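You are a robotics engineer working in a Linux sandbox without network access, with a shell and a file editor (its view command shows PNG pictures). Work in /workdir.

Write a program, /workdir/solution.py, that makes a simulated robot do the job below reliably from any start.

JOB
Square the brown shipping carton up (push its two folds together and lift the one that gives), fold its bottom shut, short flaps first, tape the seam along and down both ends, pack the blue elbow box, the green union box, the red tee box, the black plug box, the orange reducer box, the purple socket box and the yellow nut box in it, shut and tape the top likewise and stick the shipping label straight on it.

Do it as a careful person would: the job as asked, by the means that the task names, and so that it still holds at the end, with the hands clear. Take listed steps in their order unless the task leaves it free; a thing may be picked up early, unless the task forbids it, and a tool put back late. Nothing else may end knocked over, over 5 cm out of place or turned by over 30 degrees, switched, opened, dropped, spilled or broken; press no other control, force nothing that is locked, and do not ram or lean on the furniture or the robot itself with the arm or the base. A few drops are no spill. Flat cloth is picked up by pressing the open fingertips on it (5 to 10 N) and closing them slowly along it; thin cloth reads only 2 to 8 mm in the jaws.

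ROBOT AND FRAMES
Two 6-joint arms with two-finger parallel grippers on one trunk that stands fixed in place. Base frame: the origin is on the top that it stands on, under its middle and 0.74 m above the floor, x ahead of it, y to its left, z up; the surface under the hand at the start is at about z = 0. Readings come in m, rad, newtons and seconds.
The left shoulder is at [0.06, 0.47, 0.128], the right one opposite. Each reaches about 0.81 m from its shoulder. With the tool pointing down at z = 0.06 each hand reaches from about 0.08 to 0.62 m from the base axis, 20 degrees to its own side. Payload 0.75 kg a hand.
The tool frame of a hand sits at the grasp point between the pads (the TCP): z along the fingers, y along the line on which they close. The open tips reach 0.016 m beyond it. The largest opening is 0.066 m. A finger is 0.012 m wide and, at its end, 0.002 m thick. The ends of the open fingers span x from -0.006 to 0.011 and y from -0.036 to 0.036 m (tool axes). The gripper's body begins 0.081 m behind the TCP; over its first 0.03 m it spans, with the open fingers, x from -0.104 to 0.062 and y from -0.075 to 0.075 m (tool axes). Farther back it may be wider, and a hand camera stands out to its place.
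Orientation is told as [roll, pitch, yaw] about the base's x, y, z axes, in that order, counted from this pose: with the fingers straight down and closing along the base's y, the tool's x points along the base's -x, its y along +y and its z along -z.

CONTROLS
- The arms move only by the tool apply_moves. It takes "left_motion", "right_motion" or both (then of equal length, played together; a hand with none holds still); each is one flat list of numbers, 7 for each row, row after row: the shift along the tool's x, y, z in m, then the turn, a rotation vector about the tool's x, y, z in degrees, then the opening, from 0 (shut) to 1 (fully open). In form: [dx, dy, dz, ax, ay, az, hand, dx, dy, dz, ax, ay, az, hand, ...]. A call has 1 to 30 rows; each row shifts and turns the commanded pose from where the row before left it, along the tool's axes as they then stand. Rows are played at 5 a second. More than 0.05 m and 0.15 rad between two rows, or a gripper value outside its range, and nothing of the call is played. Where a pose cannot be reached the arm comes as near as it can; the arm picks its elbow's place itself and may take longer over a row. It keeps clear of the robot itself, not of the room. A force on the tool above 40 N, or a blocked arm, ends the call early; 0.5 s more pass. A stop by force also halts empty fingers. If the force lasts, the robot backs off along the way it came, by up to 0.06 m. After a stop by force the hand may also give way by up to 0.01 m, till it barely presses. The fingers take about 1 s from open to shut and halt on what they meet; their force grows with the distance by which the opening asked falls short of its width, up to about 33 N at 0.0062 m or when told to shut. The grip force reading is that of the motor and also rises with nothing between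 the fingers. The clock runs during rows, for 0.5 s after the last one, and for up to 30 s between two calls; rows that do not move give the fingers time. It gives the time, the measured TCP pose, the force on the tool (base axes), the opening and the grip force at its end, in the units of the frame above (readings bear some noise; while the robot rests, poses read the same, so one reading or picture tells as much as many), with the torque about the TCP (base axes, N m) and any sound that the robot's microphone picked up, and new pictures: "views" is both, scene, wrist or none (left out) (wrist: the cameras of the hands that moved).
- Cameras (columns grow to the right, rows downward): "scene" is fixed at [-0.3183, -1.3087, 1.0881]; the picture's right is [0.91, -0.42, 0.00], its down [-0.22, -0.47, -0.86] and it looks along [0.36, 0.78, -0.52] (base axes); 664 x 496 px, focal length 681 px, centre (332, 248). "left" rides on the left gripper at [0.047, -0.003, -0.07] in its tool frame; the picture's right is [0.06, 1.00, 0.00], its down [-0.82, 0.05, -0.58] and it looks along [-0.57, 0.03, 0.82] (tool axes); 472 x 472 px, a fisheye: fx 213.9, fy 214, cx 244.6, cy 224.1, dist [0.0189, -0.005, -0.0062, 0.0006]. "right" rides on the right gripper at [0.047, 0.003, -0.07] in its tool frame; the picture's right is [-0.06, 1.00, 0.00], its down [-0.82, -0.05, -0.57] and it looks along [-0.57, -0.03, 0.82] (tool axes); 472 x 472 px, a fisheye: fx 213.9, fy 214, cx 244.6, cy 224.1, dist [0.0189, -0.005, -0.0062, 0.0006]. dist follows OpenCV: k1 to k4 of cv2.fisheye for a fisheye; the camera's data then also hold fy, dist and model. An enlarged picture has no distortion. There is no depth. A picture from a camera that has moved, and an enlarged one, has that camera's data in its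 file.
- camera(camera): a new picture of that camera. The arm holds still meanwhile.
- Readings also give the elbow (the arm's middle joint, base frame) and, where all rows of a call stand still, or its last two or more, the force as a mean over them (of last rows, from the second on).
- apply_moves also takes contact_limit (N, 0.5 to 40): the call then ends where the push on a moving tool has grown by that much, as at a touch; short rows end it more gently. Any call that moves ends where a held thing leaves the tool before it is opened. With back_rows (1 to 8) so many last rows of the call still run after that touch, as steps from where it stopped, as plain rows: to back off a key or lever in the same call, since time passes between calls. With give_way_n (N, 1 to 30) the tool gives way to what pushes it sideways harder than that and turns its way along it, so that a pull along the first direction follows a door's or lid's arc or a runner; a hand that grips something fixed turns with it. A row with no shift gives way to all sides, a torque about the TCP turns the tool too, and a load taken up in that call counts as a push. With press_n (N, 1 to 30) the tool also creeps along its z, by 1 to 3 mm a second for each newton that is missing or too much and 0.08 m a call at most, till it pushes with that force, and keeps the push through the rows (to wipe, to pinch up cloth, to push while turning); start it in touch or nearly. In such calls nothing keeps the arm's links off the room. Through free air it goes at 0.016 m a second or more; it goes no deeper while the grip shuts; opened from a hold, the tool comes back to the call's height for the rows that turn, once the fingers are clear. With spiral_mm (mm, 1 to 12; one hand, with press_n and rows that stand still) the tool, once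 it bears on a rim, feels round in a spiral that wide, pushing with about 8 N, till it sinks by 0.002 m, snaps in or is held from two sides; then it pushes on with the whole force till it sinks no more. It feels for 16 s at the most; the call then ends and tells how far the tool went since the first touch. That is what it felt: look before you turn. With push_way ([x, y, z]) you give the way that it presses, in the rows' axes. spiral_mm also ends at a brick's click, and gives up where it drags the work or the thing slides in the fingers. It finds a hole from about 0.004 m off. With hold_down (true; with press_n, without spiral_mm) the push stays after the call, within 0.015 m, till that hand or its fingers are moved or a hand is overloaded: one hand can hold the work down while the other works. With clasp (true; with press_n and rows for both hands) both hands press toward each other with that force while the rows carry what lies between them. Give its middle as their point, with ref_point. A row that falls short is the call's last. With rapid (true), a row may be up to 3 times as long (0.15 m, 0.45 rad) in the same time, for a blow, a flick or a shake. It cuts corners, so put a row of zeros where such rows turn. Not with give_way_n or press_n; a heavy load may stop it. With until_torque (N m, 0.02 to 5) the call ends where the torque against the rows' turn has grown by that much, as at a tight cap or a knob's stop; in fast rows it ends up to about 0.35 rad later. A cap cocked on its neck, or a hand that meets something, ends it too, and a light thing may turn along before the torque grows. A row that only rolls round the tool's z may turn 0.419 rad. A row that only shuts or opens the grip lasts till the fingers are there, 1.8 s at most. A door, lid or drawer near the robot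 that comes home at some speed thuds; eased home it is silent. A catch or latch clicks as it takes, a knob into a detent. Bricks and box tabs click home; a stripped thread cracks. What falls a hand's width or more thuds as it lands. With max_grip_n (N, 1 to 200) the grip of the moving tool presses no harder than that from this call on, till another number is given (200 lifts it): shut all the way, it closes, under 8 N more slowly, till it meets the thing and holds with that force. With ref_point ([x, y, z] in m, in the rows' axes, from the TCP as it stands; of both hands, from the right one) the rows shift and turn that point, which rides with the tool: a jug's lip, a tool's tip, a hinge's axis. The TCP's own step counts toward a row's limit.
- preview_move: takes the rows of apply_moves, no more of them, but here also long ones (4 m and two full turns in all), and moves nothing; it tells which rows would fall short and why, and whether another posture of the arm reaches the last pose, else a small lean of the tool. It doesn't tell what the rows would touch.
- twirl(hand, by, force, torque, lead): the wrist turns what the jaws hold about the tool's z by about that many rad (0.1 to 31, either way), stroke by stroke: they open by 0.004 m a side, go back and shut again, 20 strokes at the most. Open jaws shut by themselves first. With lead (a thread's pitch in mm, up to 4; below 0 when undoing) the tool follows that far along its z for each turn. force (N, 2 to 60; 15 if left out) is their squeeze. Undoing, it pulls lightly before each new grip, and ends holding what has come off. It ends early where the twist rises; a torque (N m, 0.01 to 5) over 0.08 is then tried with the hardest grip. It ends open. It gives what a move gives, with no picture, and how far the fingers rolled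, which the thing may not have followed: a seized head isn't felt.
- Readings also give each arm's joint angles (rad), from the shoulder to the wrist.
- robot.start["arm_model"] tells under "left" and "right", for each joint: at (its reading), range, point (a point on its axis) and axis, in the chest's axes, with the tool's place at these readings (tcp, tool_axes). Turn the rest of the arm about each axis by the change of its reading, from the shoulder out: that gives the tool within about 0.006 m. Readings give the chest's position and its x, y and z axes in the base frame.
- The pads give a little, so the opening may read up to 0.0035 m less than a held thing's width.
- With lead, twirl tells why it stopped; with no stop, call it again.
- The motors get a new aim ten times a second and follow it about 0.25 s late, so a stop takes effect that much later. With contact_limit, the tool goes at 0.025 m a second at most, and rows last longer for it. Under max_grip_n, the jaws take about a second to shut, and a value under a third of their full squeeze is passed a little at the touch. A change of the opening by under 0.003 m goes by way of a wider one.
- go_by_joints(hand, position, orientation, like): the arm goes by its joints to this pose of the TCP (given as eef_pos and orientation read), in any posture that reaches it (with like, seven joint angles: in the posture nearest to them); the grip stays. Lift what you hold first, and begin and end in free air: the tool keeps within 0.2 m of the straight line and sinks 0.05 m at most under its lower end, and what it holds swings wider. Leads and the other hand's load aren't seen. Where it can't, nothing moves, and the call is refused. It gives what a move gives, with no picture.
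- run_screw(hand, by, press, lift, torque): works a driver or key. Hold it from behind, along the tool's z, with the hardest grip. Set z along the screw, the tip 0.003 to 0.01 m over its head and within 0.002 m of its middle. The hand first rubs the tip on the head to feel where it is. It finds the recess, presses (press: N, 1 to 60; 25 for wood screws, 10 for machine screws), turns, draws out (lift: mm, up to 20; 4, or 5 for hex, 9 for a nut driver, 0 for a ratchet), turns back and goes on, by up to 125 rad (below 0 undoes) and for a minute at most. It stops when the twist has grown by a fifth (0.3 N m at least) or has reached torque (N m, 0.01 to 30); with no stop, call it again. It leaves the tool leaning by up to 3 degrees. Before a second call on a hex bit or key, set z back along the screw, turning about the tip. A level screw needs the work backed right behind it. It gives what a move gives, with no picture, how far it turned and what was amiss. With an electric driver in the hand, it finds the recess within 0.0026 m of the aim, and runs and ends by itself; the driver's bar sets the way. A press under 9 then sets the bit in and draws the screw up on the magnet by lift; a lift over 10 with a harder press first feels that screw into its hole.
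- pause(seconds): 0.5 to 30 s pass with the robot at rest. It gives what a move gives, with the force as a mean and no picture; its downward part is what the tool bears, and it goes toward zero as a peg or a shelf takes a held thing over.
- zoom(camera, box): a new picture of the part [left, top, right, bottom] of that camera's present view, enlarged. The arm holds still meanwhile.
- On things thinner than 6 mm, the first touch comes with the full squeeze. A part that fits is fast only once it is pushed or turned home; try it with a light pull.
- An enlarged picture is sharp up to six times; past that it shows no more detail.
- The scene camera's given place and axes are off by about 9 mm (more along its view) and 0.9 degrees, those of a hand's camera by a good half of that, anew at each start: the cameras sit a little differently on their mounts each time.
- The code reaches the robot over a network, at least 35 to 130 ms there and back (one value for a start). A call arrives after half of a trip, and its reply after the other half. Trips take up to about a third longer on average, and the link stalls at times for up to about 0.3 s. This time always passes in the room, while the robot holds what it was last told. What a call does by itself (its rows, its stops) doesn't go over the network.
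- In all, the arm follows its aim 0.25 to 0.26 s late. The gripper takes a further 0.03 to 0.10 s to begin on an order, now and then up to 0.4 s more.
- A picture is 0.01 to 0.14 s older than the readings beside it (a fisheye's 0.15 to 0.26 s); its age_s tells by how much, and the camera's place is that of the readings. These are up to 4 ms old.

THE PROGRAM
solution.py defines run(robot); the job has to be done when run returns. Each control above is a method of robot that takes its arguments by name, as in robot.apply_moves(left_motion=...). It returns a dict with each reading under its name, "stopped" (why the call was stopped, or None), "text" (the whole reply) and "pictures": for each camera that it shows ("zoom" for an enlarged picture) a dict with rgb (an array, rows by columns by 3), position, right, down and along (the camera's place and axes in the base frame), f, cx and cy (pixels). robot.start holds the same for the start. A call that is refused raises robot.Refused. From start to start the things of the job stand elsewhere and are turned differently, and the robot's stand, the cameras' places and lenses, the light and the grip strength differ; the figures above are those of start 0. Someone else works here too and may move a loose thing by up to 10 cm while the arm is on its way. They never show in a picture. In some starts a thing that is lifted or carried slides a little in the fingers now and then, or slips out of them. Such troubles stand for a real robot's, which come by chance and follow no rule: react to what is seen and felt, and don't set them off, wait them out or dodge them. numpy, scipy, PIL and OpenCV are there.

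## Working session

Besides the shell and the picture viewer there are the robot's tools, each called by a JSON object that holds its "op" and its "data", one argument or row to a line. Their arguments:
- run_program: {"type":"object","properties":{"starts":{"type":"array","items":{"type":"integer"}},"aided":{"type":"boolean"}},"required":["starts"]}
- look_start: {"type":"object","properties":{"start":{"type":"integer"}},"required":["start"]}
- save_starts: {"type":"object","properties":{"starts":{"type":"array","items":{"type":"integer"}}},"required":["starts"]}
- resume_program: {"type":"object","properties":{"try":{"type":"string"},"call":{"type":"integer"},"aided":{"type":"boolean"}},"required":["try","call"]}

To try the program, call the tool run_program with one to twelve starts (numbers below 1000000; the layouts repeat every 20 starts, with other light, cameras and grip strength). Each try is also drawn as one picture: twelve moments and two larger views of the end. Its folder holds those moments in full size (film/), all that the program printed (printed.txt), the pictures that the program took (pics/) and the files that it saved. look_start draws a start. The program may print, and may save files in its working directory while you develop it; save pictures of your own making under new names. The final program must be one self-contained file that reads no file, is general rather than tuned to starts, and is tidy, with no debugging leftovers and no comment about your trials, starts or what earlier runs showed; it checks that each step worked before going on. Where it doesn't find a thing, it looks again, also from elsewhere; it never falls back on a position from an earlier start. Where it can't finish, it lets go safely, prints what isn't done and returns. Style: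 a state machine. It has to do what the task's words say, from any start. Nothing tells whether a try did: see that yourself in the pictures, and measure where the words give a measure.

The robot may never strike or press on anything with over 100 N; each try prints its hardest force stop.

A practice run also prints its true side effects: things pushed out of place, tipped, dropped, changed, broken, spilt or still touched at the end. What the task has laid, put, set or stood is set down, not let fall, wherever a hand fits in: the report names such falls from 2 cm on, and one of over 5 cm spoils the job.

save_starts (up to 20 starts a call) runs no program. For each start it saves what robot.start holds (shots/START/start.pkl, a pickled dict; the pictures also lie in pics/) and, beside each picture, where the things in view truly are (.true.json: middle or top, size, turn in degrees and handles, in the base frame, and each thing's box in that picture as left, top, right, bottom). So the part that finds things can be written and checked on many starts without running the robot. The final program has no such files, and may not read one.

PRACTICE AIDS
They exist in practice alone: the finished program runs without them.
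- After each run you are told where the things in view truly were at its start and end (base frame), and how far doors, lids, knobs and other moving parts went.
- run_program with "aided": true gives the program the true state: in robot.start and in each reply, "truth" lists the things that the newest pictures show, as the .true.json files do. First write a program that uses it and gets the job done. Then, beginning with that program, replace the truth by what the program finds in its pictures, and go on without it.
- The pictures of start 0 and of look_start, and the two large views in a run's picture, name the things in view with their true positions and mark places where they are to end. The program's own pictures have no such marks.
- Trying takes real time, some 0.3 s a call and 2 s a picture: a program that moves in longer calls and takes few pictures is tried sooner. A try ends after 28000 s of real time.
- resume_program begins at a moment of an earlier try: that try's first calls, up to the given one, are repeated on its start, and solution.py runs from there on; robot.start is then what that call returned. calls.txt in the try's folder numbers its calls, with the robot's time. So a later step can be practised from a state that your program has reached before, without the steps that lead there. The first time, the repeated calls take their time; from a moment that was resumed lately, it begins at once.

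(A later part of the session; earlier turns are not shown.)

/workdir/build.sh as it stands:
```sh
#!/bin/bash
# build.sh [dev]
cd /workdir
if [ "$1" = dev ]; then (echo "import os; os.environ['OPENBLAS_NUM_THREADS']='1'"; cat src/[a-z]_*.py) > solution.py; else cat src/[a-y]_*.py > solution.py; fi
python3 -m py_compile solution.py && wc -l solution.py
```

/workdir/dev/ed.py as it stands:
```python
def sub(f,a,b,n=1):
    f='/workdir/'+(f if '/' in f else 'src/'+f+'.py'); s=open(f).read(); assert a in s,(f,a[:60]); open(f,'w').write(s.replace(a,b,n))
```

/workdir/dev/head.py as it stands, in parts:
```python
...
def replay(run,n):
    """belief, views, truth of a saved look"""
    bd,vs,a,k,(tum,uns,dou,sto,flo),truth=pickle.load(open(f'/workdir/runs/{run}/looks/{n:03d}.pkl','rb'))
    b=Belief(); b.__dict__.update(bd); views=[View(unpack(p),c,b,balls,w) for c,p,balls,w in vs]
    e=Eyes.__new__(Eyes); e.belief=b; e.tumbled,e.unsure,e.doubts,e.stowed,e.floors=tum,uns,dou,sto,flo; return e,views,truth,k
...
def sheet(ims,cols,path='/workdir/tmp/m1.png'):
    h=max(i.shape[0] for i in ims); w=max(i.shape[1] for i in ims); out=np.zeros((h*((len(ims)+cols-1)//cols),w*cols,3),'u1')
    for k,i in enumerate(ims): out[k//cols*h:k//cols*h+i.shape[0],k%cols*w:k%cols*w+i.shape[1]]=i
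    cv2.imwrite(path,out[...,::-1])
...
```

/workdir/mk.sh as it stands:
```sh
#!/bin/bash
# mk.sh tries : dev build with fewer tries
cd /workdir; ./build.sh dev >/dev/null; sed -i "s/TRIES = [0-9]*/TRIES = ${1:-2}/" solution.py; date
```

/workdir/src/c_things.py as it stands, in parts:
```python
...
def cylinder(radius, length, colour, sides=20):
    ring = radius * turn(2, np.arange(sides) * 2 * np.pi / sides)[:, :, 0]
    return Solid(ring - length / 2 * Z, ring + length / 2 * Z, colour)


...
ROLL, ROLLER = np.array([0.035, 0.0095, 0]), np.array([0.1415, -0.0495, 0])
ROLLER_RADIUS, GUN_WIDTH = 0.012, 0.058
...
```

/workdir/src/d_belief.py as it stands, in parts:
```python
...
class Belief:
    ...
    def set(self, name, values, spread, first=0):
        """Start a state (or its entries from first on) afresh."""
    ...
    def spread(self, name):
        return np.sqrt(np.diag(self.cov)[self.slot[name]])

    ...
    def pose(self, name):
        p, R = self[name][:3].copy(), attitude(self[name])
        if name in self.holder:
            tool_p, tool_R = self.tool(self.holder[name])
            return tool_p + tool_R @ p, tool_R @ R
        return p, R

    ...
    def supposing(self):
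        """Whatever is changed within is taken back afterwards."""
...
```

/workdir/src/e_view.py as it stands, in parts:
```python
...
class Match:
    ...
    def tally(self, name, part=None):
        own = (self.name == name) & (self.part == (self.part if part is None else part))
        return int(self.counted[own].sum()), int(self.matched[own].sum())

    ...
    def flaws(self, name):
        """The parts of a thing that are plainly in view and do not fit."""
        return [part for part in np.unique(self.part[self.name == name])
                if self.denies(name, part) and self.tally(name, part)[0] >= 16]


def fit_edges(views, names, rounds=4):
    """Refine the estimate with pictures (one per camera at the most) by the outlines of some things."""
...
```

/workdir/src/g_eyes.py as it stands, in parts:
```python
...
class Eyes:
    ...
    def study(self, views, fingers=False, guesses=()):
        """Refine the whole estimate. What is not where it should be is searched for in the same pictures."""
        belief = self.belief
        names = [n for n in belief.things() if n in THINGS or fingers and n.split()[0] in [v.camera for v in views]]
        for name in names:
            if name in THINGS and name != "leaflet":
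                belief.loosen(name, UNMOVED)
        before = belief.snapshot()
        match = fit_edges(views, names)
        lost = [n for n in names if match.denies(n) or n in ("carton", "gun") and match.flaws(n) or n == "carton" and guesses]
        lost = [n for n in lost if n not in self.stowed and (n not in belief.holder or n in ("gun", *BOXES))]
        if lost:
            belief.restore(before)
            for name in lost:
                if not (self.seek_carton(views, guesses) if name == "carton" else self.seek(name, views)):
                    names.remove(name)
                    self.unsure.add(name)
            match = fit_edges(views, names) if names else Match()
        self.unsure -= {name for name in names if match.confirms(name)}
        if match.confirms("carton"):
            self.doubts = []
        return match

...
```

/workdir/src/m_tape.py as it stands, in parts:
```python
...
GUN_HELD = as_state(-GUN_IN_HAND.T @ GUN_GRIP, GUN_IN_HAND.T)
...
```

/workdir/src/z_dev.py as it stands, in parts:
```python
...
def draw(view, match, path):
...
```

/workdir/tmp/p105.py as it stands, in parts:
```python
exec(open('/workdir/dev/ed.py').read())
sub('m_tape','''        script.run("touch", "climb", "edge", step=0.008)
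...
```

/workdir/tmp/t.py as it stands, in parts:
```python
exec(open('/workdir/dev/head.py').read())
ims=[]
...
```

```bash
cd /workdir; cat src/z_dev.py | sed -n 1,183p; grep -n "gun\|GUN\|ROLL" src/c_things.py
```

```text
# ================================================================ development hooks (not in the final program)
import json, os, pickle, re, time, traceback, copyreg
from scipy.optimize import least_squares
np.set_printoptions(precision=3, suppress=True, linewidth=250)
PRE = 'brown shipping carton'


class Spy:
    def __init__(s, robot):
        s.r = robot; s.start = robot.start; s.Refused = robot.Refused; s.truth = {}; s.base = 0; s.t = robot.start.get('time_s', 0); s.n = 0; s.note(robot.start); s.pics = 0
    def note(s, r):
        for t in r.get('truth') or []: s.truth[t['name']] = dict(t, n=s.n)
        s.t = r.get('time_s', s.t)
    def __getattr__(s, k):
        f = getattr(s.r, k)
        def g(**a):
            s.n += 1
            try: r = f(**a)
            except s.Refused as e: say('REFUSED', k, str(e)[:200]); raise
            s.note(r); s.pics += k in ('camera', 'zoom')
            extra = [l for l in (r.get('text') or '').split('\n') if l and not l.startswith(('left', 'right', 'chest', 'time', 'stops so far', 'hardest press'))] if k not in ('camera', 'zoom') else []
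            if r.get('stopped') or extra: say('   ', k, 'STOP' if r.get('stopped') else '', r.get('stopped') or '', ' / '.join(extra)[:260])
            return r
        return g


class D:
    spy = job = log = None; cfg = {}; looks = 0; start = 0


def say(*a):
    if D.log is None: return
    print('#%d t%.0f' % (D.spy.n, D.spy.t), *a, file=D.log, flush=True)


def mm(v): return (np.asarray(v) * 1000).round().astype(int)


def true_name(n):
    if n in BOXES: return next((k for k in D.spy.truth if k.startswith(n) and k.endswith('box')), None)
    return {'gun': 'red tape gun', 'feeder': 'label feeder', 'label': 'shipping label'}.get(n)


def carton_truth(since):
    T = {n: t for n, t in D.spy.truth.items() if n.startswith(PRE) and t['n'] >= since}; a = None; fl = []
    for n, t in sorted(T.items()):
        if n.endswith('wall'): a = 180 - t['now'] if 'back' in n else t['now']
        if n.endswith('flap') and abs(t['now']) > 1.5: fl.append('%s%s%d' % (n[22], n.split()[4][0].upper(), round(t['now'])))
    c = T.get(PRE); w = {n.split()[3]: np.array(t['centre']) for n, t in T.items() if n.endswith('wall')}
    if c: w['front'] = np.array(c['centre'])
    mid = (w['front'] + w['back']) / 2 if 'front' in w and 'back' in w else (w['left'] + w['right']) / 2 if 'left' in w and 'right' in w else None
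    return 'TRUE %s yaw%s tilt%s a%s %s' % (None if mid is None else mm(mid), c and c['yaw'], c and c['tilt'], a and round(a), ' '.join(fl))


def carton_text(b):
    c = b['carton']; return 'carton %s %s sk%.0f up%s' % (mm(c[:3]), (c[3:6] / DEG).round().astype(int), c[6] / DEG, (c[7:11] / DEG).round().astype(int))


def draw(view, match, path):
    im = np.clip(view.rgb * 205, 0, 255).astype('u1'); k = 0
    for o in getattr(match, 'outlines', []):
        n = len(o.point)
        if o.view is view:
            for u, a, c in zip(view.pixels(o.point), match.matched[k:k + n], match.counted[k:k + n]):
                cv2.circle(im, tuple((u * 16).astype(int)), 17, (0, 255, 0) if a else (255, 0, 0) if c else (255, 0, 255), -1, cv2.LINE_AA, 4)
        k += n
    cv2.putText(im, os.path.basename(path)[:-4], (4, 16), 0, 0.55, (255, 255, 0), 2)
    cv2.imwrite(path, im[..., ::-1], [cv2.IMWRITE_JPEG_QUALITY, 88])


def wrap_method(cls, name, after=None, before=None):
    f = getattr(cls, name)
    def g(self, *a, **k):
        ctx = before(self, *a, **k) if before else None
        r = f(self, *a, **k)
        if after: after(self, r, ctx, *a, **k)
        return r
    setattr(cls, name, g)


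def before_study(e, views, *a, **k):
    D.looks += 1
    if D.cfg.get('save', 1):
        os.makedirs('looks', exist_ok=True)
        pickle.dump((e.belief.__dict__, [(v.camera, v.packed, v.balls, v.white) for v in views], a, k, (e.tumbled, e.unsure, e.doubts, e.stowed, e.floors), D.spy.truth), open('looks/%03d.pkl' % D.spy.n, 'wb'))
    return time.process_time()


def after_study(e, m, t0, views, *a, **k):
    b = e.belief; since = D.spy.n - len(views) + 1; out = []
    for n in b.things():
        s, g = m.tally(n)
        if s >= 8 or g >= 8:
            t = D.spy.truth.get(true_name(n)); err = ''
            if t and t['n'] >= since and n != 'feeder':
                d = b.pose(n)[0] - t['centre']
                if norm(d) > 0.012 or n in b.holder: err = str(mm(d)).replace(' ', ',').replace(',,', ',').replace(',,', ',')
            if err or g < 0.7 * s or n == 'carton': out.append('%s %d/%d%s' % (n[:3] if n in THINGS else n[0] + 'f', g, s, err))
    say('look', ''.join(v.camera[0] for v in views), '%.1fs' % (time.process_time() - t0), ' '.join(out), 'UNSURE %s' % sorted(e.unsure) if e.unsure else '')
    if m.tally('carton')[0] > 40 and D.job.state not in ('survey', 'pack') and len(views) > 1: say('     ', carton_text(b), '|', carton_truth(since))
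    if D.cfg.get('save', 1):
        for v in views: draw(v, m, 'looks/%03d_%s.jpg' % (D.spy.n, v.camera[0]))


def after_view(e, v, ctx, camera, picture):
    v.packed = dict(picture, rgb=cv2.imencode('.png', picture['rgb'], [cv2.IMWRITE_PNG_COMPRESSION, 1])[1])


def roller_text():
    t = D.spy.truth.get('red tape gun'); b = D.job.belief
    if D.job.state != 'tape' or not t or t['n'] < D.spy.n or 'gun' not in b.holder: return ''
    Gexp = b.pose('gun')[1]; h = np.array(t['handles'][0]) - t['centre']
    def res(w):
        G = rot(w) @ Gexp
        return [*((G @ [-0.093, -0.017, 0] - h) / 0.0005), (np.degrees(np.arccos(G[2, 2])) - t['tilt']) / 0.3, (np.abs(G[2]) @ t['size'] - (t['foot_top_z'][1] - t['foot_top_z'][0])) / 0.0005, *(w / 0.3), w @ Gexp[:, 0] / 0.02]
    G = rot(least_squares(res, np.zeros(3)).x) @ Gexp; P = t['centre'] + G @ ROLLER
    w = {n.split()[3]: np.array(x['centre']) for n, x in D.spy.truth.items() if n.endswith('wall') and x['n'] >= D.spy.n}; c = D.spy.truth.get(PRE)
    if c and c['n'] >= D.spy.n: w['front'] = np.array(c['centre'])
    mid = (w['front'] + w['back']) / 2 if 'front' in w and 'back' in w else (w['left'] + w['right']) / 2 if 'left' in w and 'right' in w else b['carton'][:3]
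    R = turn(2, b['carton'][3]); return 'roller%s rot%s' % (mm((P - mid) @ R - 0.0527 * Z), (rotvec(R.T @ G @ GUN_UPRIGHT.T) / DEG).round().astype(int))


def after_follow(a, r, ctx, *args, **k):
    hs = [h for h in HANDS if h in k]
    say('  ', getattr(D, 'stage', ''), roller_text(), ' '.join('%s%s w%.0f' % (h[0], mm(a.held_back(h)), a.width(h) * 1000) for h in hs), carton_truth(D.spy.n) if D.cfg.get('truth') else '')


def script_run(self, *names, _run=Script.run, **k):
    for n in names:
        D.stage = n; _run(self, n, **k); D.stage = ''
        if n in D.cfg.get('snap', ()): snap(n)


def snap(tag, camera='scene', at=None, radius=0.22):
    e = D.job.eyes; v = e.close_up(D.job.belief.pose('carton')[0] + 0.03 * Z if at is None else at, radius, camera); os.makedirs('looks', exist_ok=True)
    draw(v, None, 'looks/%03d_%s.jpg' % (D.spy.n, tag.replace(' ', '_'))); say('      snap', tag, carton_truth(D.spy.n))


def job_step(self, _step=Job.step):
    say('=====', self.state, 'cpu %.0f pics %d real %.0f' % (time.process_time(), D.spy.pics, time.time() - D.t0))
    if self.state in D.cfg.get('stop', ()): self.state = 'done'; return
    _step(self)
    checkpoint(self)


def checkpoint(job):
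    own = lambda o: {k: v for k, v in o.__dict__.items() if k not in ('robot', 'belief', 'arms', 'eyes', 'whole', 'keep_out')}
    whole = {c: (v.packed, v.white) for c, v in job.eyes.whole.items()}
    pickle.dump((D.spy.n, D.spy.t, own(job), own(job.arms), own(job.eyes), job.belief.__dict__, whole), open('ck_%03d_%s.pkl' % (D.spy.n, job.state), 'wb'))


def unpack(p): return dict(p, rgb=cv2.imdecode(p['rgb'], 1))


def run(robot):
    m = re.search(r'start(\d+)', os.getcwd()); D.start = int(m.group(1)) if m else getattr(robot, 'number', 0); D.t0 = time.time()
    D.cfg = json.load(open('/workdir/tmp/cfg.json')); D.log = open('log.txt', 'w'); D.spy = spy = Spy(robot)
    if not hasattr(D, 'wrapped'):
        D.wrapped = 1
        if type(robot).__name__ != 'Mock': wrap_method(Eyes, 'study', after_study, before_study); wrap_method(Eyes, 'view', after_view)
        wrap_method(Eyes, 'seek', lambda e, r, c, n, v: r and say('   found', n, mm(e.belief[n][:3]), (e.belief[n][3:6] / DEG).round()))
        wrap_method(Arms, 'follow', after_follow)
        wrap_method(Handwork, 'go', before=lambda j, ch: say('  go', ' '.join('%s %.2f %s q%s' % (h[0], c.score, str([np.round(x, 2).tolist() if isinstance(x, (float, np.ndarray)) else x for x in c.option[2]]) if len(c.option) > 2 else '', c.start.round(1)) for h, c in ch.items())))
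        wrap_method(Job, 'recover', before=lambda j: say('TROUBLE', ' < '.join('%s:%d' % (f.name, f.lineno) for f in traceback.extract_tb(__import__('sys').exc_info()[2])[::-1] if f.name not in ('g', 'step')), '::', __import__('sys').exc_info()[1]))
        wrap_method(Surveying, 'find_side_wall', lambda j, *a: say('   wall', j.arms.walls))
        wrap_method(Turning, 'best_place', lambda j, r, c, jobs, up, **k: say('   place', jobs, r, [round(j.ease(x, r, up), 2) for x in jobs]))
        Script.run = script_run; Job.step = job_step
        exec(open('/workdir/dev/extra.py').read(), globals())
    resumed = robot.start.get('time_s', 1) > 0
    if resumed:
        spy.n, spy.t, j, a, e, b, whole = pickle.load(open('/workdir/tmp/resume_%d.pkl' % D.start, 'rb')); spy.start = a['reply']
    D.job = job = Job(spy)
    if resumed:
        job.__dict__.update(j); job.arms.__dict__.update(a); job.eyes.__dict__.update(e); job.belief.__dict__.update(b); job.failures.clear(); job.eyes.stowed = job.packed
        for c, (p, w) in whole.items():
            v = job.eyes.whole[c] = View(unpack(p), c, job.belief, np.zeros((0, 4)), w); v.packed = p
            if c != 'scene': v.in_tool = CAMERA_AXES[c]
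        job.state = D.cfg.get('state', job.state)
    try: job.run()
    except Exception as x: say('CRASH', repr(x)[:200], ' < '.join('%s:%s:%d' % (os.path.basename(f.filename)[:3], f.name, f.lineno) for f in traceback.extract_tb(x.__traceback__)[::-1])); print('CRASH', repr(x)[:200])
    say('END cpu %.0f pics %d real %.0f' % (time.process_time(), spy.pics, time.time() - D.t0), dict(job.failures))
134:ROLL, ROLLER = np.array([0.035, 0.0095, 0]), np.array([0.1415, -0.0495, 0])
135:ROLLER_RADIUS, GUN_WIDTH = 0.012, 0.058
147:MODELS["gun"] = Rigid((cuboid(0.131, 0.022, 0.032, "red"), (-0.088, -0.017, 0)),
148:                      (cylinder(0.053, 0.048, "tape"), ROLL),
149:                      (cylinder(0.037, 0.054, "red"), ROLL),
150:                      (cylinder(ROLLER_RADIUS, 0.052, "black", 12), ROLLER))
152:THINGS = ("carton", "gun", "feeder", "leaflet", *BOXES, "label", "bare feeder")
153:MASS = {"gun": 0.35, **dict.fromkeys(BOXES, 0.05)}
156:CARRIED_BALLS["gun"] = np.array([[-0.138, -0.017, 0, 0.02], [-0.1, -0.017, 0, 0.02],
157:                                 *([*(ROLL + 0.024 * heading(azimuth)), 0.038] for azimuth in range(0, 360, 72)),
158:                                 [0.1, -0.025, 0, 0.028], *([*ROLLER[:2], z, 0.013] for z in (-0.016, 0.016))])
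```

```bash
cd /workdir; cat > tmp/t1.py <<'E'
exec(open('/workdir/dev/head.py').read())
ims=[]
for n in (246,253):
    e,views,truth,k=replay('067_start7',n); b=e.belief
    print(truth['red tape gun'], b.pose('gun')[0], b.spread('gun'))
    with b.supposing():
        m=fit_edges(views,['gun','carton'])
        print(m.tally('gun'),[m.tally('gun',i) for i in range(4)], b['gun'], GUN_HELD)
        for v in views:
            draw(v,m,'/workdir/tmp/x.jpg'); ims.append(cv2.imread('/workdir/tmp/x.jpg')[...,::-1])
sheet(ims,3)
E
python3 tmp/t1.py
```

```text
{'name': 'red tape gun', 'centre': [0.492, -0.178, 0.376], 'size': [0.307, 0.125, 0.058], 'yaw': 49.0, 'tilt': 94, 'foot_top_z': [0.22, 0.532], 'handles': [[0.477, -0.17, 0.469]], 'n': 246} [ 0.489 -0.182  0.386] [0.005 0.001 0.007 0.004 0.01  0.14 ]
(170, 91) [(49, 35), (61, 47), (15, 0), (45, 9)] [ 0.059 -0.017 -0.022  0.001  3.146  0.362] [ 0.048 -0.017 -0.022  0.     3.142  0.436]
{'name': 'red tape gun', 'centre': [0.495, -0.176, 0.382], 'size': [0.307, 0.125, 0.058], 'yaw': 49.0, 'tilt': 95, 'foot_top_z': [0.225, 0.538], 'handles': [[0.478, -0.169, 0.475]], 'n': 253} [ 0.491 -0.18   0.391] [0.006 0.001 0.01  0.006 0.01  0.198]
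(165, 95) [(46, 37), (60, 50), (15, 0), (44, 8)] [ 0.059 -0.017 -0.022  0.002  3.146  0.359] [ 0.048 -0.017 -0.022  0.     3.142  0.436]
```

View /workdir/tmp/m1.png

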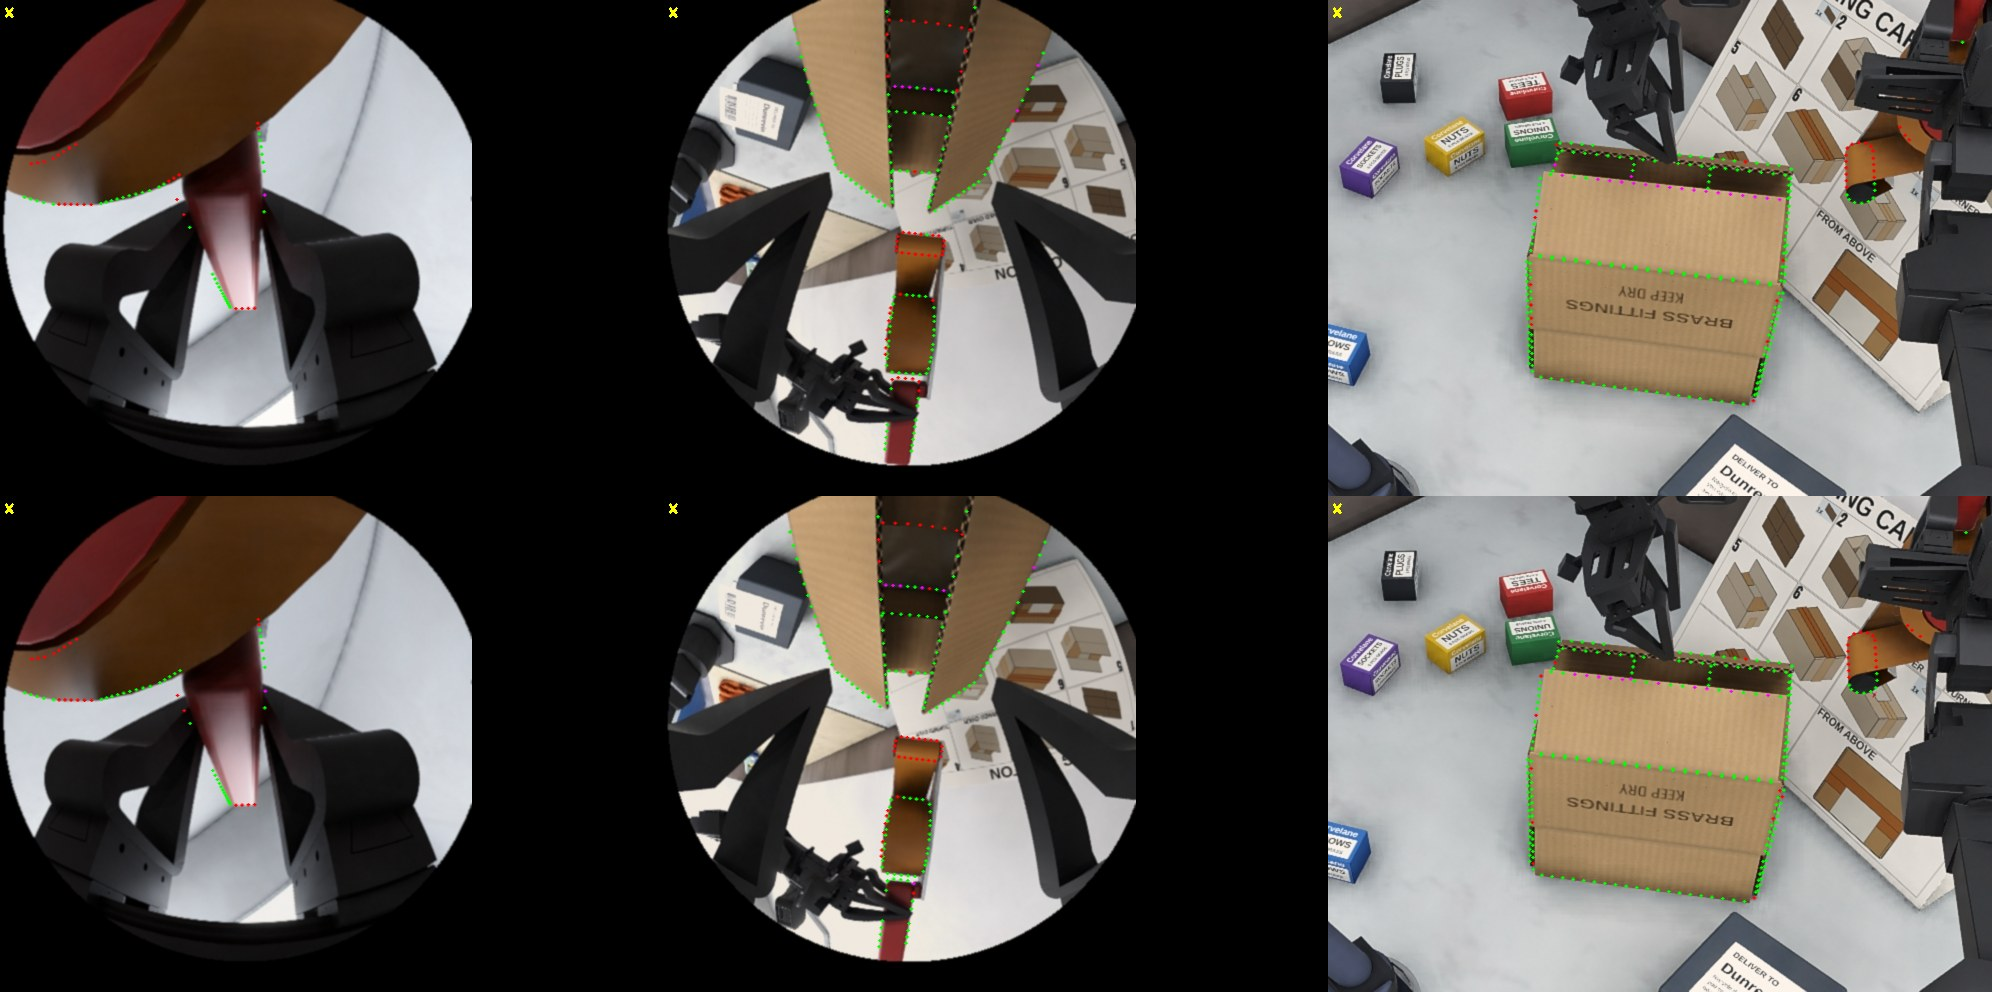

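```bash
cd /workdir; cat src/c_things.py; cat dev/ed.py
```

```text
# ---------------------------------------------------------------- models of the things

class Solid:
    """A convex body between a lower and an upper outline, both counter-clockwise about its z."""

    def __init__(self, low, high, colour):
        low, high = np.array(low, float), np.array(high, float)
        k = len(low)
        i = np.arange(k)
        following = (i + 1) % k
        self.normals = np.vstack([unit(np.cross(low[following] - low, high - low)), -Z, Z])
        self.offsets = (self.normals * np.vstack([low, low[0], high[0]])).sum(axis=1)
        self.corners = np.vstack([low, high])
        self.starts = np.vstack([low, low, high])
        self.ends = np.vstack([high, low[following], high[following]])
        self.faces = np.column_stack([np.r_[i, i, i], np.r_[(i - 1) % k, np.full(k, k), np.full(k, k + 1)]])
        self.drawn = np.ones(3 * k, bool)
        self.half = np.abs(self.corners).max(axis=0)
        self.colour = colour

    def hit(self, origin, rays):
        """How far each ray runs before it enters the solid (inf if it misses), and through which face."""
        slope = rays @ self.normals.T
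        slope[np.abs(slope) < 1e-9] = 1e-9
        t = (self.offsets - self.normals @ origin) / slope
        entering = np.where(slope < 0, t, -np.inf)
        face = entering.argmax(axis=1)
        enter = entering[np.arange(len(rays)), face]
        leave = np.where(slope > 0, t, np.inf).min(axis=1)
        return np.where((enter < leave) & (enter > 0), enter, np.inf), face


def rectangle(x0, x1, y0, y1, z):
    return [(x0, y0, z), (x1, y0, z), (x1, y1, z), (x0, y1, z)]


def cuboid(x, y, z, colour, drawn=True):
    solid = Solid(*(rectangle(-x / 2, x / 2, -y / 2, y / 2, level) for level in (-z / 2, z / 2)), colour)
    solid.drawn[:] = drawn
    return solid


def cylinder(radius, length, colour, sides=20):
    ring = radius * turn(2, np.arange(sides) * 2 * np.pi / sides)[:, :, 0]
    return Solid(ring - length / 2 * Z, ring + length / 2 * Z, colour)


def attitude(state):
    """Axes of a state that begins x, y, z, yaw, roll, pitch."""
    return turn(2, state[3]) @ turn(1, state[5]) @ turn(0, state[4])


def as_state(p, R):
    return np.r_[p, np.arctan2(R[1, 0], R[0, 0]), np.arctan2(R[2, 1], R[2, 2]), -np.arcsin(np.clip(R[2, 0], -1, 1))]


class Rigid:
    """Solids fixed to one another; the state is x, y, z, yaw, roll, pitch."""

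    def __init__(self, *parts):
        self.solids = [solid for solid, _ in parts]
        self.places = np.array([place for _, place in parts], float)

    def place(self, state):
        R = attitude(state)
        return np.repeat(R[None], len(self.solids), axis=0), state[:3] + self.places @ R.T


LENGTH, WIDTH, CARD, FLAP = 0.22, 0.15, 0.004, 0.075
LONG_HINGE, SHORT_HINGE = 0.0507, 0.047
SKEW, UPPER, LOWER = 6, 7, 11
FRONT, RIGHT, BACK, LEFT = range(4)
ON_FLAPS, ON_BOTTOM, CARTON_FLOOR = LONG_HINGE + FLAP, LONG_HINGE + CARD / 2, 2 * CARD


class Carton:
    """Four hinged walls and eight flaps.

    The state goes on with the angle between the front and the end walls, and the folds of the
    upper and the lower flaps (inward is positive) in the order front, right, back, left.
    The carton's x runs along the seam and its z toward the upper flaps.
    """

    def __init__(self):
        self.hinges = np.array([LONG_HINGE, SHORT_HINGE] * 2)
        walls = [cuboid(span, CARD, 2 * h, "card") for span, h in zip([LENGTH, WIDTH] * 2, self.hinges)]
        flaps = [cuboid(span, CARD, FLAP, "card") for span in [LENGTH, WIDTH - 0.006] * 2]
        self.solids = walls + flaps + flaps

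    @staticmethod
    def folds(skew):
        across = WIDTH / 2 * np.array([np.cos(skew), np.sin(skew), 0])
        return np.array([i * LENGTH / 2 * X + j * across for i, j in ((-1, -1), (1, -1), (1, 1), (-1, 1))])

    def place(self, state):
        folds = self.folds(state[SKEW])
        following = folds[[1, 2, 3, 0]]
        along = unit(following - folds)
        inward = np.column_stack([-along[:, 1], along[:, 0], np.zeros(4)])
        middles = (folds + following) / 2 - CARD / 2 * inward
        axes, centres = [np.stack([along, inward, np.tile(Z, (4, 1))], axis=2)], [middles]
        for first, up in ((UPPER, 1), (LOWER, -1)):
            c, s = np.cos(state[first:first + 4, None]), np.sin(state[first:first + 4, None])
            outward = c * up * Z + s * inward
            axes.append(np.stack([up * along, c * inward - s * up * Z, outward], axis=2))
            centres.append(middles + up * self.hinges[:, None] * Z + FLAP / 2 * outward)
        R = attitude(state)
        return R @ np.concatenate(axes), state[:3] + np.concatenate(centres) @ R.T


class Fingers:
    """A hand's two fingers in its tool frame; the state is the opening."""

    def __init__(self):
        self.solids = []
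        for side in (1, -1):
            root, middle, end = ((x0, x1, *sorted((-0.001 * side, y * side))) for x0, x1, y in
                                 ((-0.022, 0.03, 0.055), (-0.008, 0.016, 0.021), (-0.0005, 0.009, 0.001)))
            front = Solid(rectangle(*middle, -0.02), rectangle(*end, 0.02), "black")
            rear = Solid(rectangle(*root, -0.025), rectangle(*middle, 0.025), "black")
            front.drawn[4:8] = rear.drawn[:] = False
            self.solids += [front, rear]

    @staticmethod
    def place(state):
        y = state[0] / 2 + 0.001
        return np.array([np.eye(3)] * 4), np.array([(0, s * y, TIP - back) for s in (1, -1) for back in (0.02, 0.065)])


BOXES = ("blue", "green", "red", "black", "orange", "purple", "yellow")
BOX_SIZE = np.array([0.06, 0.042, 0.036])
FEEDER_SIZE, LABEL_ON_FEEDER = np.array([0.117, 0.1065, 0.073]), np.array([0, -0.026, 0.039])
LABEL_WIDTH, LABEL_LENGTH = 0.076, 0.114
ROLL, ROLLER = np.array([0.035, 0.0095, 0]), np.array([0.1415, -0.0495, 0])
ROLLER_RADIUS, GUN_WIDTH = 0.012, 0.058

MODELS = {name: Rigid((cuboid(*BOX_SIZE, name), (0, 0, 0))) for name in BOXES}
MODELS["carton"] = Carton()
MODELS["left fingers"] = MODELS["right fingers"] = Fingers()
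FEEDER_BODY, SHEET = (cuboid(*FEEDER_SIZE, "slate"), (0, 0.0043, 0)), cuboid(LABEL_WIDTH, LABEL_LENGTH, 0.001, "paper")
MODELS["feeder"], MODELS["bare feeder"] = Rigid(FEEDER_BODY, (SHEET, LABEL_ON_FEEDER)), Rigid(FEEDER_BODY)
MODELS["label"] = Rigid((SHEET, (0, 0, 0)))
MODELS["leaflet"] = Rigid((cuboid(0.1, 0.42, 0.302, "", False), (0.05, 0, 0.156)),
                          (cuboid(0.001, 0.099, 0.067, "card"), (-0.001, -0.1025, 0.0505)),
                          (cuboid(0.001, 0.08, 0.045, "card", False), (-0.001, 0.1, 0.055)),
                          (cuboid(0.001, 0.05, 0.035, "card", False), (-0.001, 0.151, 0.224)))
MODELS["gun"] = Rigid((cuboid(0.131, 0.022, 0.032, "red"), (-0.088, -0.017, 0)),
                      (cylinder(0.053, 0.048, "tape"), ROLL),
                      (cylinder(0.037, 0.054, "red"), ROLL),
                      (cylinder(ROLLER_RADIUS, 0.052, "black", 12), ROLLER))

THINGS = ("carton", "gun", "feeder", "leaflet", *BOXES, "label", "bare feeder")
MASS = {"gun": 0.35, **dict.fromkeys(BOXES, 0.05)}
CARRIED_BALLS = {name: np.array([[-0.013, 0, 0, 0.029], [0.013, 0, 0, 0.029]]) for name in BOXES}
CARRIED_BALLS["label"] = np.array([[0, -0.025, -0.005, 0.04], [0, 0.015, -0.04, 0.045]])
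CARRIED_BALLS["gun"] = np.array([[-0.138, -0.017, 0, 0.02], [-0.1, -0.017, 0, 0.02],
                                 *([*(ROLL + 0.024 * heading(azimuth)), 0.038] for azimuth in range(0, 360, 72)),
                                 [0.1, -0.025, 0, 0.028], *([*ROLLER[:2], z, 0.013] for z in (-0.016, 0.016))])


def fixture(centre, size, lean=0.0):
    return cuboid(*size, ""), turn(1, lean), np.array(centre, float)


POLE = [fixture((-0.082, 0, 0.36), (0.042, 0.042, 0.68), -0.273), fixture((0, 0, 0.045), (0.09, 0.09, 0.09))]
ARM_BASE = {h: [fixture(SHOULDER[h] - 0.043 * Z, (0.1, 0.1, 0.17)), fixture(SHOULDER[h] - 0.11 * Z, (0.19, 0.19, 0.036)),
                fixture(SHOULDER[h] - [0.14, 0, 0.088], (0.14, 0.11, 0.08))] for h in HANDS}
FIXTURES = POLE + ARM_BASE["left"] + ARM_BASE["right"]


def sub(f,a,b,n=1):
    f='/workdir/'+(f if '/' in f else 'src/'+f+'.py'); s=open(f).read(); assert a in s,(f,a[:60]); open(f,'w').write(s.replace(a,b,n))
```

```bash
cd /workdir; cat > tmp/p110.py <<'E'
exec(open('/workdir/dev/ed.py').read())
sub('c_things','''                      (cylinder(ROLLER_RADIUS, 0.052, "black", 12), ROLLER))''','''                      (cylinder(ROLLER_RADIUS + 0.001, 0.049, "tape", 12), ROLLER),
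                      (cylinder(ROLLER_RADIUS - 0.001, 0.052, "black", 12), ROLLER))''')
sub('g_eyes','''n in ("carton", "gun") and match.flaws(n) or n == "carton" and guesses]''','''n == "carton" and (guesses or match.flaws(n))
                or n == "gun" and {0, 1} & set(match.flaws(n))]''')
E
python3 tmp/p110.py; sed -i 's/range(4)\]/range(5)]/' tmp/t1.py; python3 tmp/t1.py; cat > tmp/t2.py <<'E'
exec(open('/workdir/dev/head.py').read())
for n in (230,234,246,253):
    e,views,truth,k=replay('067_start7',n); b=e.belief
    m=e.study(views,**k); print(n,m.tally('gun'),[m.tally('gun',i) for i in range(5)],e.unsure, b['gun'], b.pose('gun')[0]-truth['red tape gun']['centre'])
E
python3 tmp/t2.py; cat src/l_flaps.py
```

```text
{'name': 'red tape gun', 'centre': [0.492, -0.178, 0.376], 'size': [0.307, 0.125, 0.058], 'yaw': 49.0, 'tilt': 94, 'foot_top_z': [0.22, 0.532], 'handles': [[0.477, -0.17, 0.469]], 'n': 246} [ 0.489 -0.182  0.386] [0.005 0.001 0.007 0.004 0.01  0.14 ]
(173, 113) [(50, 35), (61, 47), (16, 1), (39, 23), (7, 7)] [ 0.059 -0.017 -0.022  0.002  3.145  0.366] [ 0.048 -0.017 -0.022  0.     3.142  0.436]
{'name': 'red tape gun', 'centre': [0.495, -0.176, 0.382], 'size': [0.307, 0.125, 0.058], 'yaw': 49.0, 'tilt': 95, 'foot_top_z': [0.225, 0.538], 'handles': [[0.478, -0.169, 0.475]], 'n': 253} [ 0.491 -0.18   0.391] [0.006 0.001 0.01  0.006 0.01  0.198]
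(166, 115) [(47, 37), (59, 48), (15, 0), (38, 23), (7, 7)] [ 0.059 -0.017 -0.022  0.004  3.145  0.363] [ 0.048 -0.017 -0.022  0.     3.142  0.436]
# ---------------------------------------------------------------- folding the flaps

END, HALF = (LENGTH + CARD) / 2, (WIDTH + CARD) / 2
OWN_LONG = {"left": BACK, "right": FRONT}
UPPER_FLAPS = [("carton", 4 + flap) for flap in range(4)]
SHORT_FLAPS = [UPPER_FLAPS[RIGHT], UPPER_FLAPS[LEFT]]
CREASED, TUCKED, SPRUNG_BACK, SPLAYED = 55, 86, 53, -47


def swung(fold, radius, offset):
    """How far inward and up from its hinge a point lies that is offset toward a folded flap's outer face."""
    s, c = np.sin(fold * DEG), np.cos(fold * DEG)
    return radius * s - offset * c, radius * c + offset * s


def finger_pose(point, which, R, flip, opening):
    """The pose that brings one fingertip to a point: that on the side -y of the axes R (which = 1), or the other (-1)."""
    return tip_pose(point + which * (opening / 2 + 0.0015) * R[:, 1], rolled(R, flip), opening)


class Site:
    """A hand's frame at the standing carton: s runs along the seam, w across it, z up from the carton's middle.

    The right hand's frame is turned half round, so each hand has its own short flap at -s and its own long one at +w.
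    """

    def __init__(self, state, hand):
        self.middle, self.R = state[:3].copy(), turn(2, state[3] + (hand == "right") * np.pi)

    def point(self, s, w, z):
        return self.middle + self.R @ [s, w, z]

    def top(self, s, w, height=0.0):
        """A point over the shut flaps."""
        return self.point(s, w, LONG_HINGE + CARD / 2 + height)

    def axes(self, azimuth, pitch, roll=0.0):
        return self.R @ turn(2, azimuth * DEG) @ turn(1, pitch * DEG) @ turn(0, roll * DEG) @ frame(X, Y)

    def by_short(self, inward, up, w):
        return self.point(inward - END, w, SHORT_HINGE + 0.001 + up)

    def by_long(self, inward, up, s):
        return self.point(s, HALF - inward, LONG_HINGE + up)


class Folding(Squaring):
    def site(self, hand):
        return Site(self.belief["carton"], hand)

    def folds(self):
        """The folds of the upper long and short flaps, in degrees."""
        upper = self.belief["carton"][UPPER:LOWER] / DEG
        return upper[[FRONT, BACK]], upper[[RIGHT, LEFT]]

    def expect_flaps(self, front=None, back=None, short=None, doubt=6, shift=0.005):
        """The flaps are about to be worked on and should end at these folds."""
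        self.eyes.doubts = [self.belief["carton"].copy()]
        self.belief.loosen("carton", carton_noise(shift, 500 * shift, 400 * shift))
        for flap, fold in enumerate((front, short, back, short)):
            if fold is not None:
                self.belief.set("carton", [fold * DEG], [doubt * DEG], first=UPPER + flap)

    def review(self, hands=HANDS):
        """Look at the carton from where the hands have left it, and from farther off if that is not enough."""
        if not self.glance("carton", hands).confirms("carton"):
            self.inspect("carton", hands)

    def creasing(self, hand, flip, azimuth, roll, pitch):
        """The shut fingers fold a short flap flat, turned so that the hand passes between the long flaps."""
        site = self.site(hand)
        R = site.axes(azimuth, pitch, roll + 180 * flip)
        w = -np.clip((90 - self.belief["carton"][SKEW] / DEG) * 0.002, -0.012, 0.012)
        first = self.folds()[1].min()

        def at(fold, offset=0.005, radius=0.055):
            return tip_pose(site.by_short(*swung(fold, radius, offset), w), R, 0.0)

        return {"hover": [at(first, 0.03, 0.085)], "meet": [at(first, 0.02)],
                "fold": [at(fold) for fold in np.linspace(first, 100, 8)], "leave": [at(75), at(50), at(30, 0.025, 0.09)]}

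    CREASES = dict.fromkeys(HANDS, [(abs(azimuth) / 60 + abs(abs(roll) - 45) / 150 + abs(pitch - 52) / 60, flip, azimuth, roll, pitch)
                                    for flip in (0, 1) for azimuth in (0, -10) for roll in (45, -45, 70) for pitch in (52, 45)])

    def crease_short(self):
        """Fold both short flaps down once; that makes them supple and squares the walls."""
        script = self.prepare("carton", self.creasing, self.CREASES, SHORT_FLAPS)
        self.expect_flaps(short=CREASED)
        script.run("meet", "fold", step=0.01, slack=0.02)
        self.arms.pause(8)
        script.run("leave", step=0.018)
        self.review()

    def bending(self, hand, flip, azimuth, pitch, goal):
        site = self.site(hand)
        R = site.axes(azimuth, pitch, 180 * flip)
        first = self.belief["carton"][UPPER + OWN_LONG[hand]] / DEG
        way = 1 if goal > self.folds()[0].mean() else -1
        s = -0.03 * ramp(max(first, goal), 10, 40)
        beside = min(HALF, swung(first, FLAP, 0)[0] - 0.025 * way)
        rest = goal - way * min(45, 0.5 * abs(goal) + 22)

        def at(fold, radius=0.057):
            return tip_pose(site.by_long(*swung(fold, radius, 0.004 * way), s), R, 0.0)

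        def level(inward, up):
            return tip_pose(site.by_long(inward, up, s), R, 0.0)

        return {"hover": [level(beside, 0.11)], "meet": [level(beside, swung(first, 0.057, 0.004 * way)[1])],
                "bend": [at(fold) for fold in np.linspace(first, goal, 8)],
                "leave": [at((goal + rest) / 2), at(rest), level(swung(rest, FLAP, 0)[0] - 0.012 * way, 0.12)]}

    def bend_long(self, goal, rest, hold=0.5):
        """Push both long flaps, outward or inward, to a fold from which they spring back to rest."""
        variants = [(abs(azimuth + 19) / 100 + abs(pitch - 55) / 60, flip, azimuth, pitch, goal)
                    for flip in (0, 1) for azimuth in (-19, -8, -30) for pitch in (55, 48, 62)]
        script = self.prepare("carton", self.bending, dict.fromkeys(HANDS, variants), UPPER_FLAPS)
        self.expect_flaps(rest, rest, min(CREASED, self.folds()[1].mean()))
        script.run("meet", "bend", step=0.01, slack=0.025)
        self.arms.pause(hold)
        script.run("leave", step=0.016)
        self.review()

    def straddling(self, hand, flip, azimuth, pitch):
        """Long flaps jam on short ones that are not flat. So each hand straddles a long flap and holds a short one down
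        with its inner finger; the right hand's outer finger folds the front flap while the left one's braces the carton."""
        site = self.site(hand)
        leaning = min(0, self.belief["carton"][UPPER + OWN_LONG[hand]])
        roll, opening, radius = (52, FULL_OPENING, 0.052) if hand == "right" else (25, 0.046, 0.06)
        reach = (opening + 0.003) * site.axes(azimuth, pitch, roll)[:, 1] @ site.R
        clear = HALF - max(0.014, reach[1] - 0.016 + FLAP * np.sin(leaning))

        def inner(point):
            return finger_pose(point, 1, site.axes(azimuth, pitch, roll), flip, opening)

        def holding_short(fold, w):
            return inner(site.by_short(*swung(fold, radius, 0.004), w))

        def outer(fold, roll, opening, out=0.003):
            point = site.by_long(*swung(fold, 0.044, out), radius - END + reach[0])
            return finger_pose(point, -1, site.axes(azimuth, pitch, roll), flip, opening)

        hover = inner(site.by_short(-0.01, 0.066, clear))
        stages = {"hover": [hover], "short": [holding_short(fold, clear) for fold in (35, 50, 65, 80, 96)],
                  "brace": [holding_short(96, HALF - 0.008 - reach[1])]}
        if hand == "left":
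            return {**stages, "leave": [holding_short(96, clear), holding_short(60, clear), hover]}
        return {**stages, "start": [holding_short(96, HALF - 0.028 - reach[1])],
                "fold": [outer(*step) for step in ((55, 42, 0.06), (66, 30, 0.054), (78, 5, 0.05), (97, -12, 0.045))],
                "ease": [outer(70, -20, 0.05), outer(45, -20, 0.055)], "leave": [outer(45, -10, 0.055, 0.07)]}

    STRADDLES = dict.fromkeys(HANDS, [(abs(azimuth) / 40 + abs(pitch - 38) / 30, flip, azimuth, pitch)
                                      for flip in (0, 1) for azimuth in (0, -6, 6) for pitch in (38, 43)])

    def shut_front(self):
        script = self.prepare("carton", self.straddling, self.STRADDLES, UPPER_FLAPS)
        self.expect_flaps(front=SPRUNG_BACK, back=0, short=TUCKED, shift=0.007)
        script.run("hover", "short", step=0.01, slack=0.022)
        script.run("brace", "start", step=0.006, slack=0.025)
        script.run("fold", step=0.01, slack=0.028)
        self.arms.pause(4)
        script.run("ease", "leave", step=0.016)
        self.review()

    def hooking(self, hand, flip, azimuth, pitch):
        """The left hand braces the carton while the right one presses the front flap down and hooks a finger
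        over the front wall. That holds the carton in turn while the left hand folds the back flap."""
        site = self.site(hand)
        first = self.belief["carton"][UPPER + OWN_LONG[hand]] / DEG

        def at(fold, offset=0.004, radius=0.058 if hand == "left" else 0.046, opening=0.064):
            point = site.by_long(*swung(fold, radius, offset), -0.014)
            if hand == "left":
                return finger_pose(point, 0, site.axes(1.5 * azimuth - 43, pitch + 4, 45), flip, 0.0)
            return finger_pose(point, 1, site.axes(azimuth, pitch, -26), flip, opening)

        pressing = [at(fold) for fold in np.linspace(first, 101, 8)]
        leave = [at(70), at(45), at(35, 0.05)]
        if hand == "left":
            return {"hover": [at(0, 0.035, 0.06)], "meet": [at(0, 0.016, 0), at(0, 0.003, -0.004)], "hook": [],
                    "rise": [at(0, 0.014, 0), at(first, 0.014)], "fold": pressing, "leave": pressing[-1:] + leave}
        return {"hover": [at(first, 0.06)], "meet": [at(first, 0.025), at(first, 0.015)],
                "hook": pressing + [at(101, opening=0.052)] * 2, "leave": [at(101)] + leave}

    def shut_back(self):
        script = self.prepare("carton", self.hooking, self.STRADDLES, UPPER_FLAPS)
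        self.expect_flaps(front=SPRUNG_BACK, back=SPRUNG_BACK, short=TUCKED, shift=0.007)
        script.run("meet", "hook", "rise", "fold", step=0.01, slack=0.028)
        self.arms.pause(20)
        script.run("leave", step=0.016)
        self.review()

    def folded(self):
        """Whether the upper flaps lie shut as far as they will without tape."""
        long, short = self.folds()
        return short.min() > 70 and long.min() > 42

    def fold_next(self, rounds):
        """Do whatever the upper flaps need next."""
        (front, back), short = self.folds()
        if short.min() > 70 and front > 30:
            self.shut_back()
        elif max(front, back) > 4:
            self.bend_long(-22, -4)
        elif short.min() < 35:
            self.crease_short()
        elif min(front, back) < -12:
            self.bend_long(12 + 2 * rounds, -5)
        else:
            self.shut_front()

Traceback (most recent call last):
  File "/workdir/tmp/t2.py", line 4, in <module>
    m=e.study(views,**k); print(n,m.tally('gun'),[m.tally('gun',i) for i in range(5)],e.unsure, b['gun'], b.pose('gun')[0]-truth['red tape gun']['centre'])
                                                                                                                           ~~~~~^^^^^^^^^^^^^^^^
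KeyError: 'red tape gun'
```

```bash
cd /workdir; sed -i "s/, b.pose('gun')\[0\]-truth\['red tape gun'\]\['centre'\])/)/" tmp/t2.py; python3 tmp/t2.py; ./mk.sh 2; cp runs/067_start7/ck_239_tape.pkl tmp/resume_7.pkl; tail -n +1 runs/067_start7/calls.txt | sed -n '236,242p' | cut -c1-150
```

```text
230 (96, 85) [(32, 30), (38, 31), (18, 18), (7, 5), (1, 1)] set() [ 0.379 -0.402  0.028  0.075  0.003 -0.004]
234 (142, 122) [(40, 25), (70, 65), (32, 32), (0, 0), (0, 0)] set() [ 0.379 -0.402  0.028  0.077  0.005 -0.005]
246 (171, 112) [(49, 35), (61, 47), (15, 0), (39, 23), (7, 7)] set() [ 0.059 -0.017 -0.022  0.003  3.147  0.363]
253 (166, 114) [(47, 37), (59, 47), (15, 0), (38, 23), (7, 7)] set() [ 0.059 -0.017 -0.022  0.004  3.143  0.363]
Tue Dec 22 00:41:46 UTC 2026
236 430.9 s zoom
237 432.3 s apply_moves
238 438.9 s apply_moves
239 441.0 s apply_moves
240 443.0 s apply_moves
241 448.1 s apply_moves
242 454.8 s apply_moves
```

{"op": "resume_program", "data": {
  "try": "067_start7",
  "call": 239,
  "aided": true
}}

```text
start 7: the program ran to its end; ended at 493 s after 26 calls; force stops 0; side effects: oc gun is still touched; picture: runs/068_start7/film.png
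truly, at the start (base frame, m): brown shipping carton middle [0.316, 0.112, 0.002], turned -82.0 degrees; blue elbow box middle [0.144, 0.215, 0.018], turned -134.0 degrees; brown shipping carton inside top [0.272, 0.105, 0.079], turned -82.0 degrees; green union box middle [0.438, 0.267, 0.018], turned -160.0 degrees; red tee box middle [0.499, 0.354, 0.018], turned 154.0 degrees; black plug box middle [0.404, 0.491, 0.018], turned 49.0 degrees; orange reducer box middle [0.1, 0.298, 0.018], turned -158.0 degrees; purple socket box middle [0.275, 0.377, 0.018], turned 20.0 degrees; yellow nut box middle [0.305, 0.284, 0.018], turned -18.0 degrees; shipping label middle [0.214, -0.229, 0.075], turned -85.0 degrees; red tape gun middle [0.377, -0.402, 0.029], turned 4.0 degrees; label feeder middle [0.24, -0.227, 0.038], turned -85.0 degrees; brown shipping carton left wall middle [0.312, 0.146, 0.008], turned to 2.0 degrees (shut 90.0, open 0.0); brown shipping carton left bottom flap middle [0.228, 0.135, 0.008], turned to 0.0 degrees (shut 90.0, open 0.0); brown shipping carton left top flap middle [0.396, 0.158, 0.008], turned to 0.0 degrees (shut 90.0, open 0.0); brown shipping carton front bottom flap middle [0.229, 0.099, 0.002], turned to 0.0 degrees (shut 90.0, open 0.0)
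truly, at the end (base frame, m): brown shipping carton middle [0.289, -0.055, 0.127], turned -52.0 degrees; blue elbow box middle [0.084, 0.176, 0.018], turned -59.0 degrees; brown shipping carton inside top [0.35, -0.007, 0.171], turned -52.0 degrees; green union box middle [0.446, 0.282, 0.018], turned 150.0 degrees; red tee box middle [0.499, 0.354, 0.018], turned 154.0 degrees; black plug box middle [0.404, 0.491, 0.018], turned 49.0 degrees; orange reducer box middle [0.1, 0.298, 0.018], turned -158.0 degrees; purple socket box middle [0.275, 0.377, 0.018], turned 20.0 degrees; yellow nut box middle [0.372, 0.339, 0.018], turned 1.0 degrees; shipping label middle [0.214, -0.229, 0.075], turned -85.0 degrees; red tape gun middle [0.49, -0.18, 0.387], turned 47.0 degrees; brown shipping carton front bottom flap middle [0.313, -0.036, 0.2], turned to 52.8 degrees (shut 90.0, open 0.0); brown shipping carton back bottom flap middle [0.39, 0.017, 0.2], turned to 52.8 degrees (shut 90.0, open 0.0); brown shipping carton left bottom flap middle [0.305, 0.048, 0.174], turned to 88.7 degrees (shut 90.0, open 0.0); brown shipping carton right bottom flap middle [0.398, -0.066, 0.174], turned to 88.7 degrees (shut 90.0, open 0.0); brown shipping carton back wall middle [0.413, 0.036, 0.127], turned to 92.2 degrees (shut 90.0, open 0.0)
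truly, parts that move: brown shipping carton left wall turns from 90 (shut) to 0 (open) degrees: 2 at the start, 2 to 88.4 on the way, 87.6 at the end; brown shipping carton left bottom flap turns from 90 (shut) to 0 (open) degrees: 0 at the start, -1.5 to 101.1 on the way, 88.7 at the end; brown shipping carton left top flap turns from 90 (shut) to 0 (open) degrees: 0 at the start, 0 to 0 on the way, 0 at the end; brown shipping carton front bottom flap turns from 90 (shut) to 0 (open) degrees: 0 at the start, 0 to 90.3 on the way, 52.8 at the end; brown shipping carton right bottom flap turns from 90 (shut) to 0 (open) degrees: 0 at the start, 0 to 102 on the way, 88.7 at the end; brown shipping carton back bottom flap turns from 90 (shut) to 0 (open) degrees: 1 at the start, -0 to 90.3 on the way, 52.8 at the end; brown shipping carton right wall turns from 90 (shut) to 0 (open) degrees: 88.4 at the start, 87.4 to 88.4 on the way, 87.5 at the end; brown shipping carton back wall turns from 90 (shut) to 0 (open) degrees: 92 at the start, 92 to 92.6 on the way, 92.2 at the end
tape (bottom): the tape did not take on the far end
tape (bottom): the tape did not take on the far end
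Not done: tape
```

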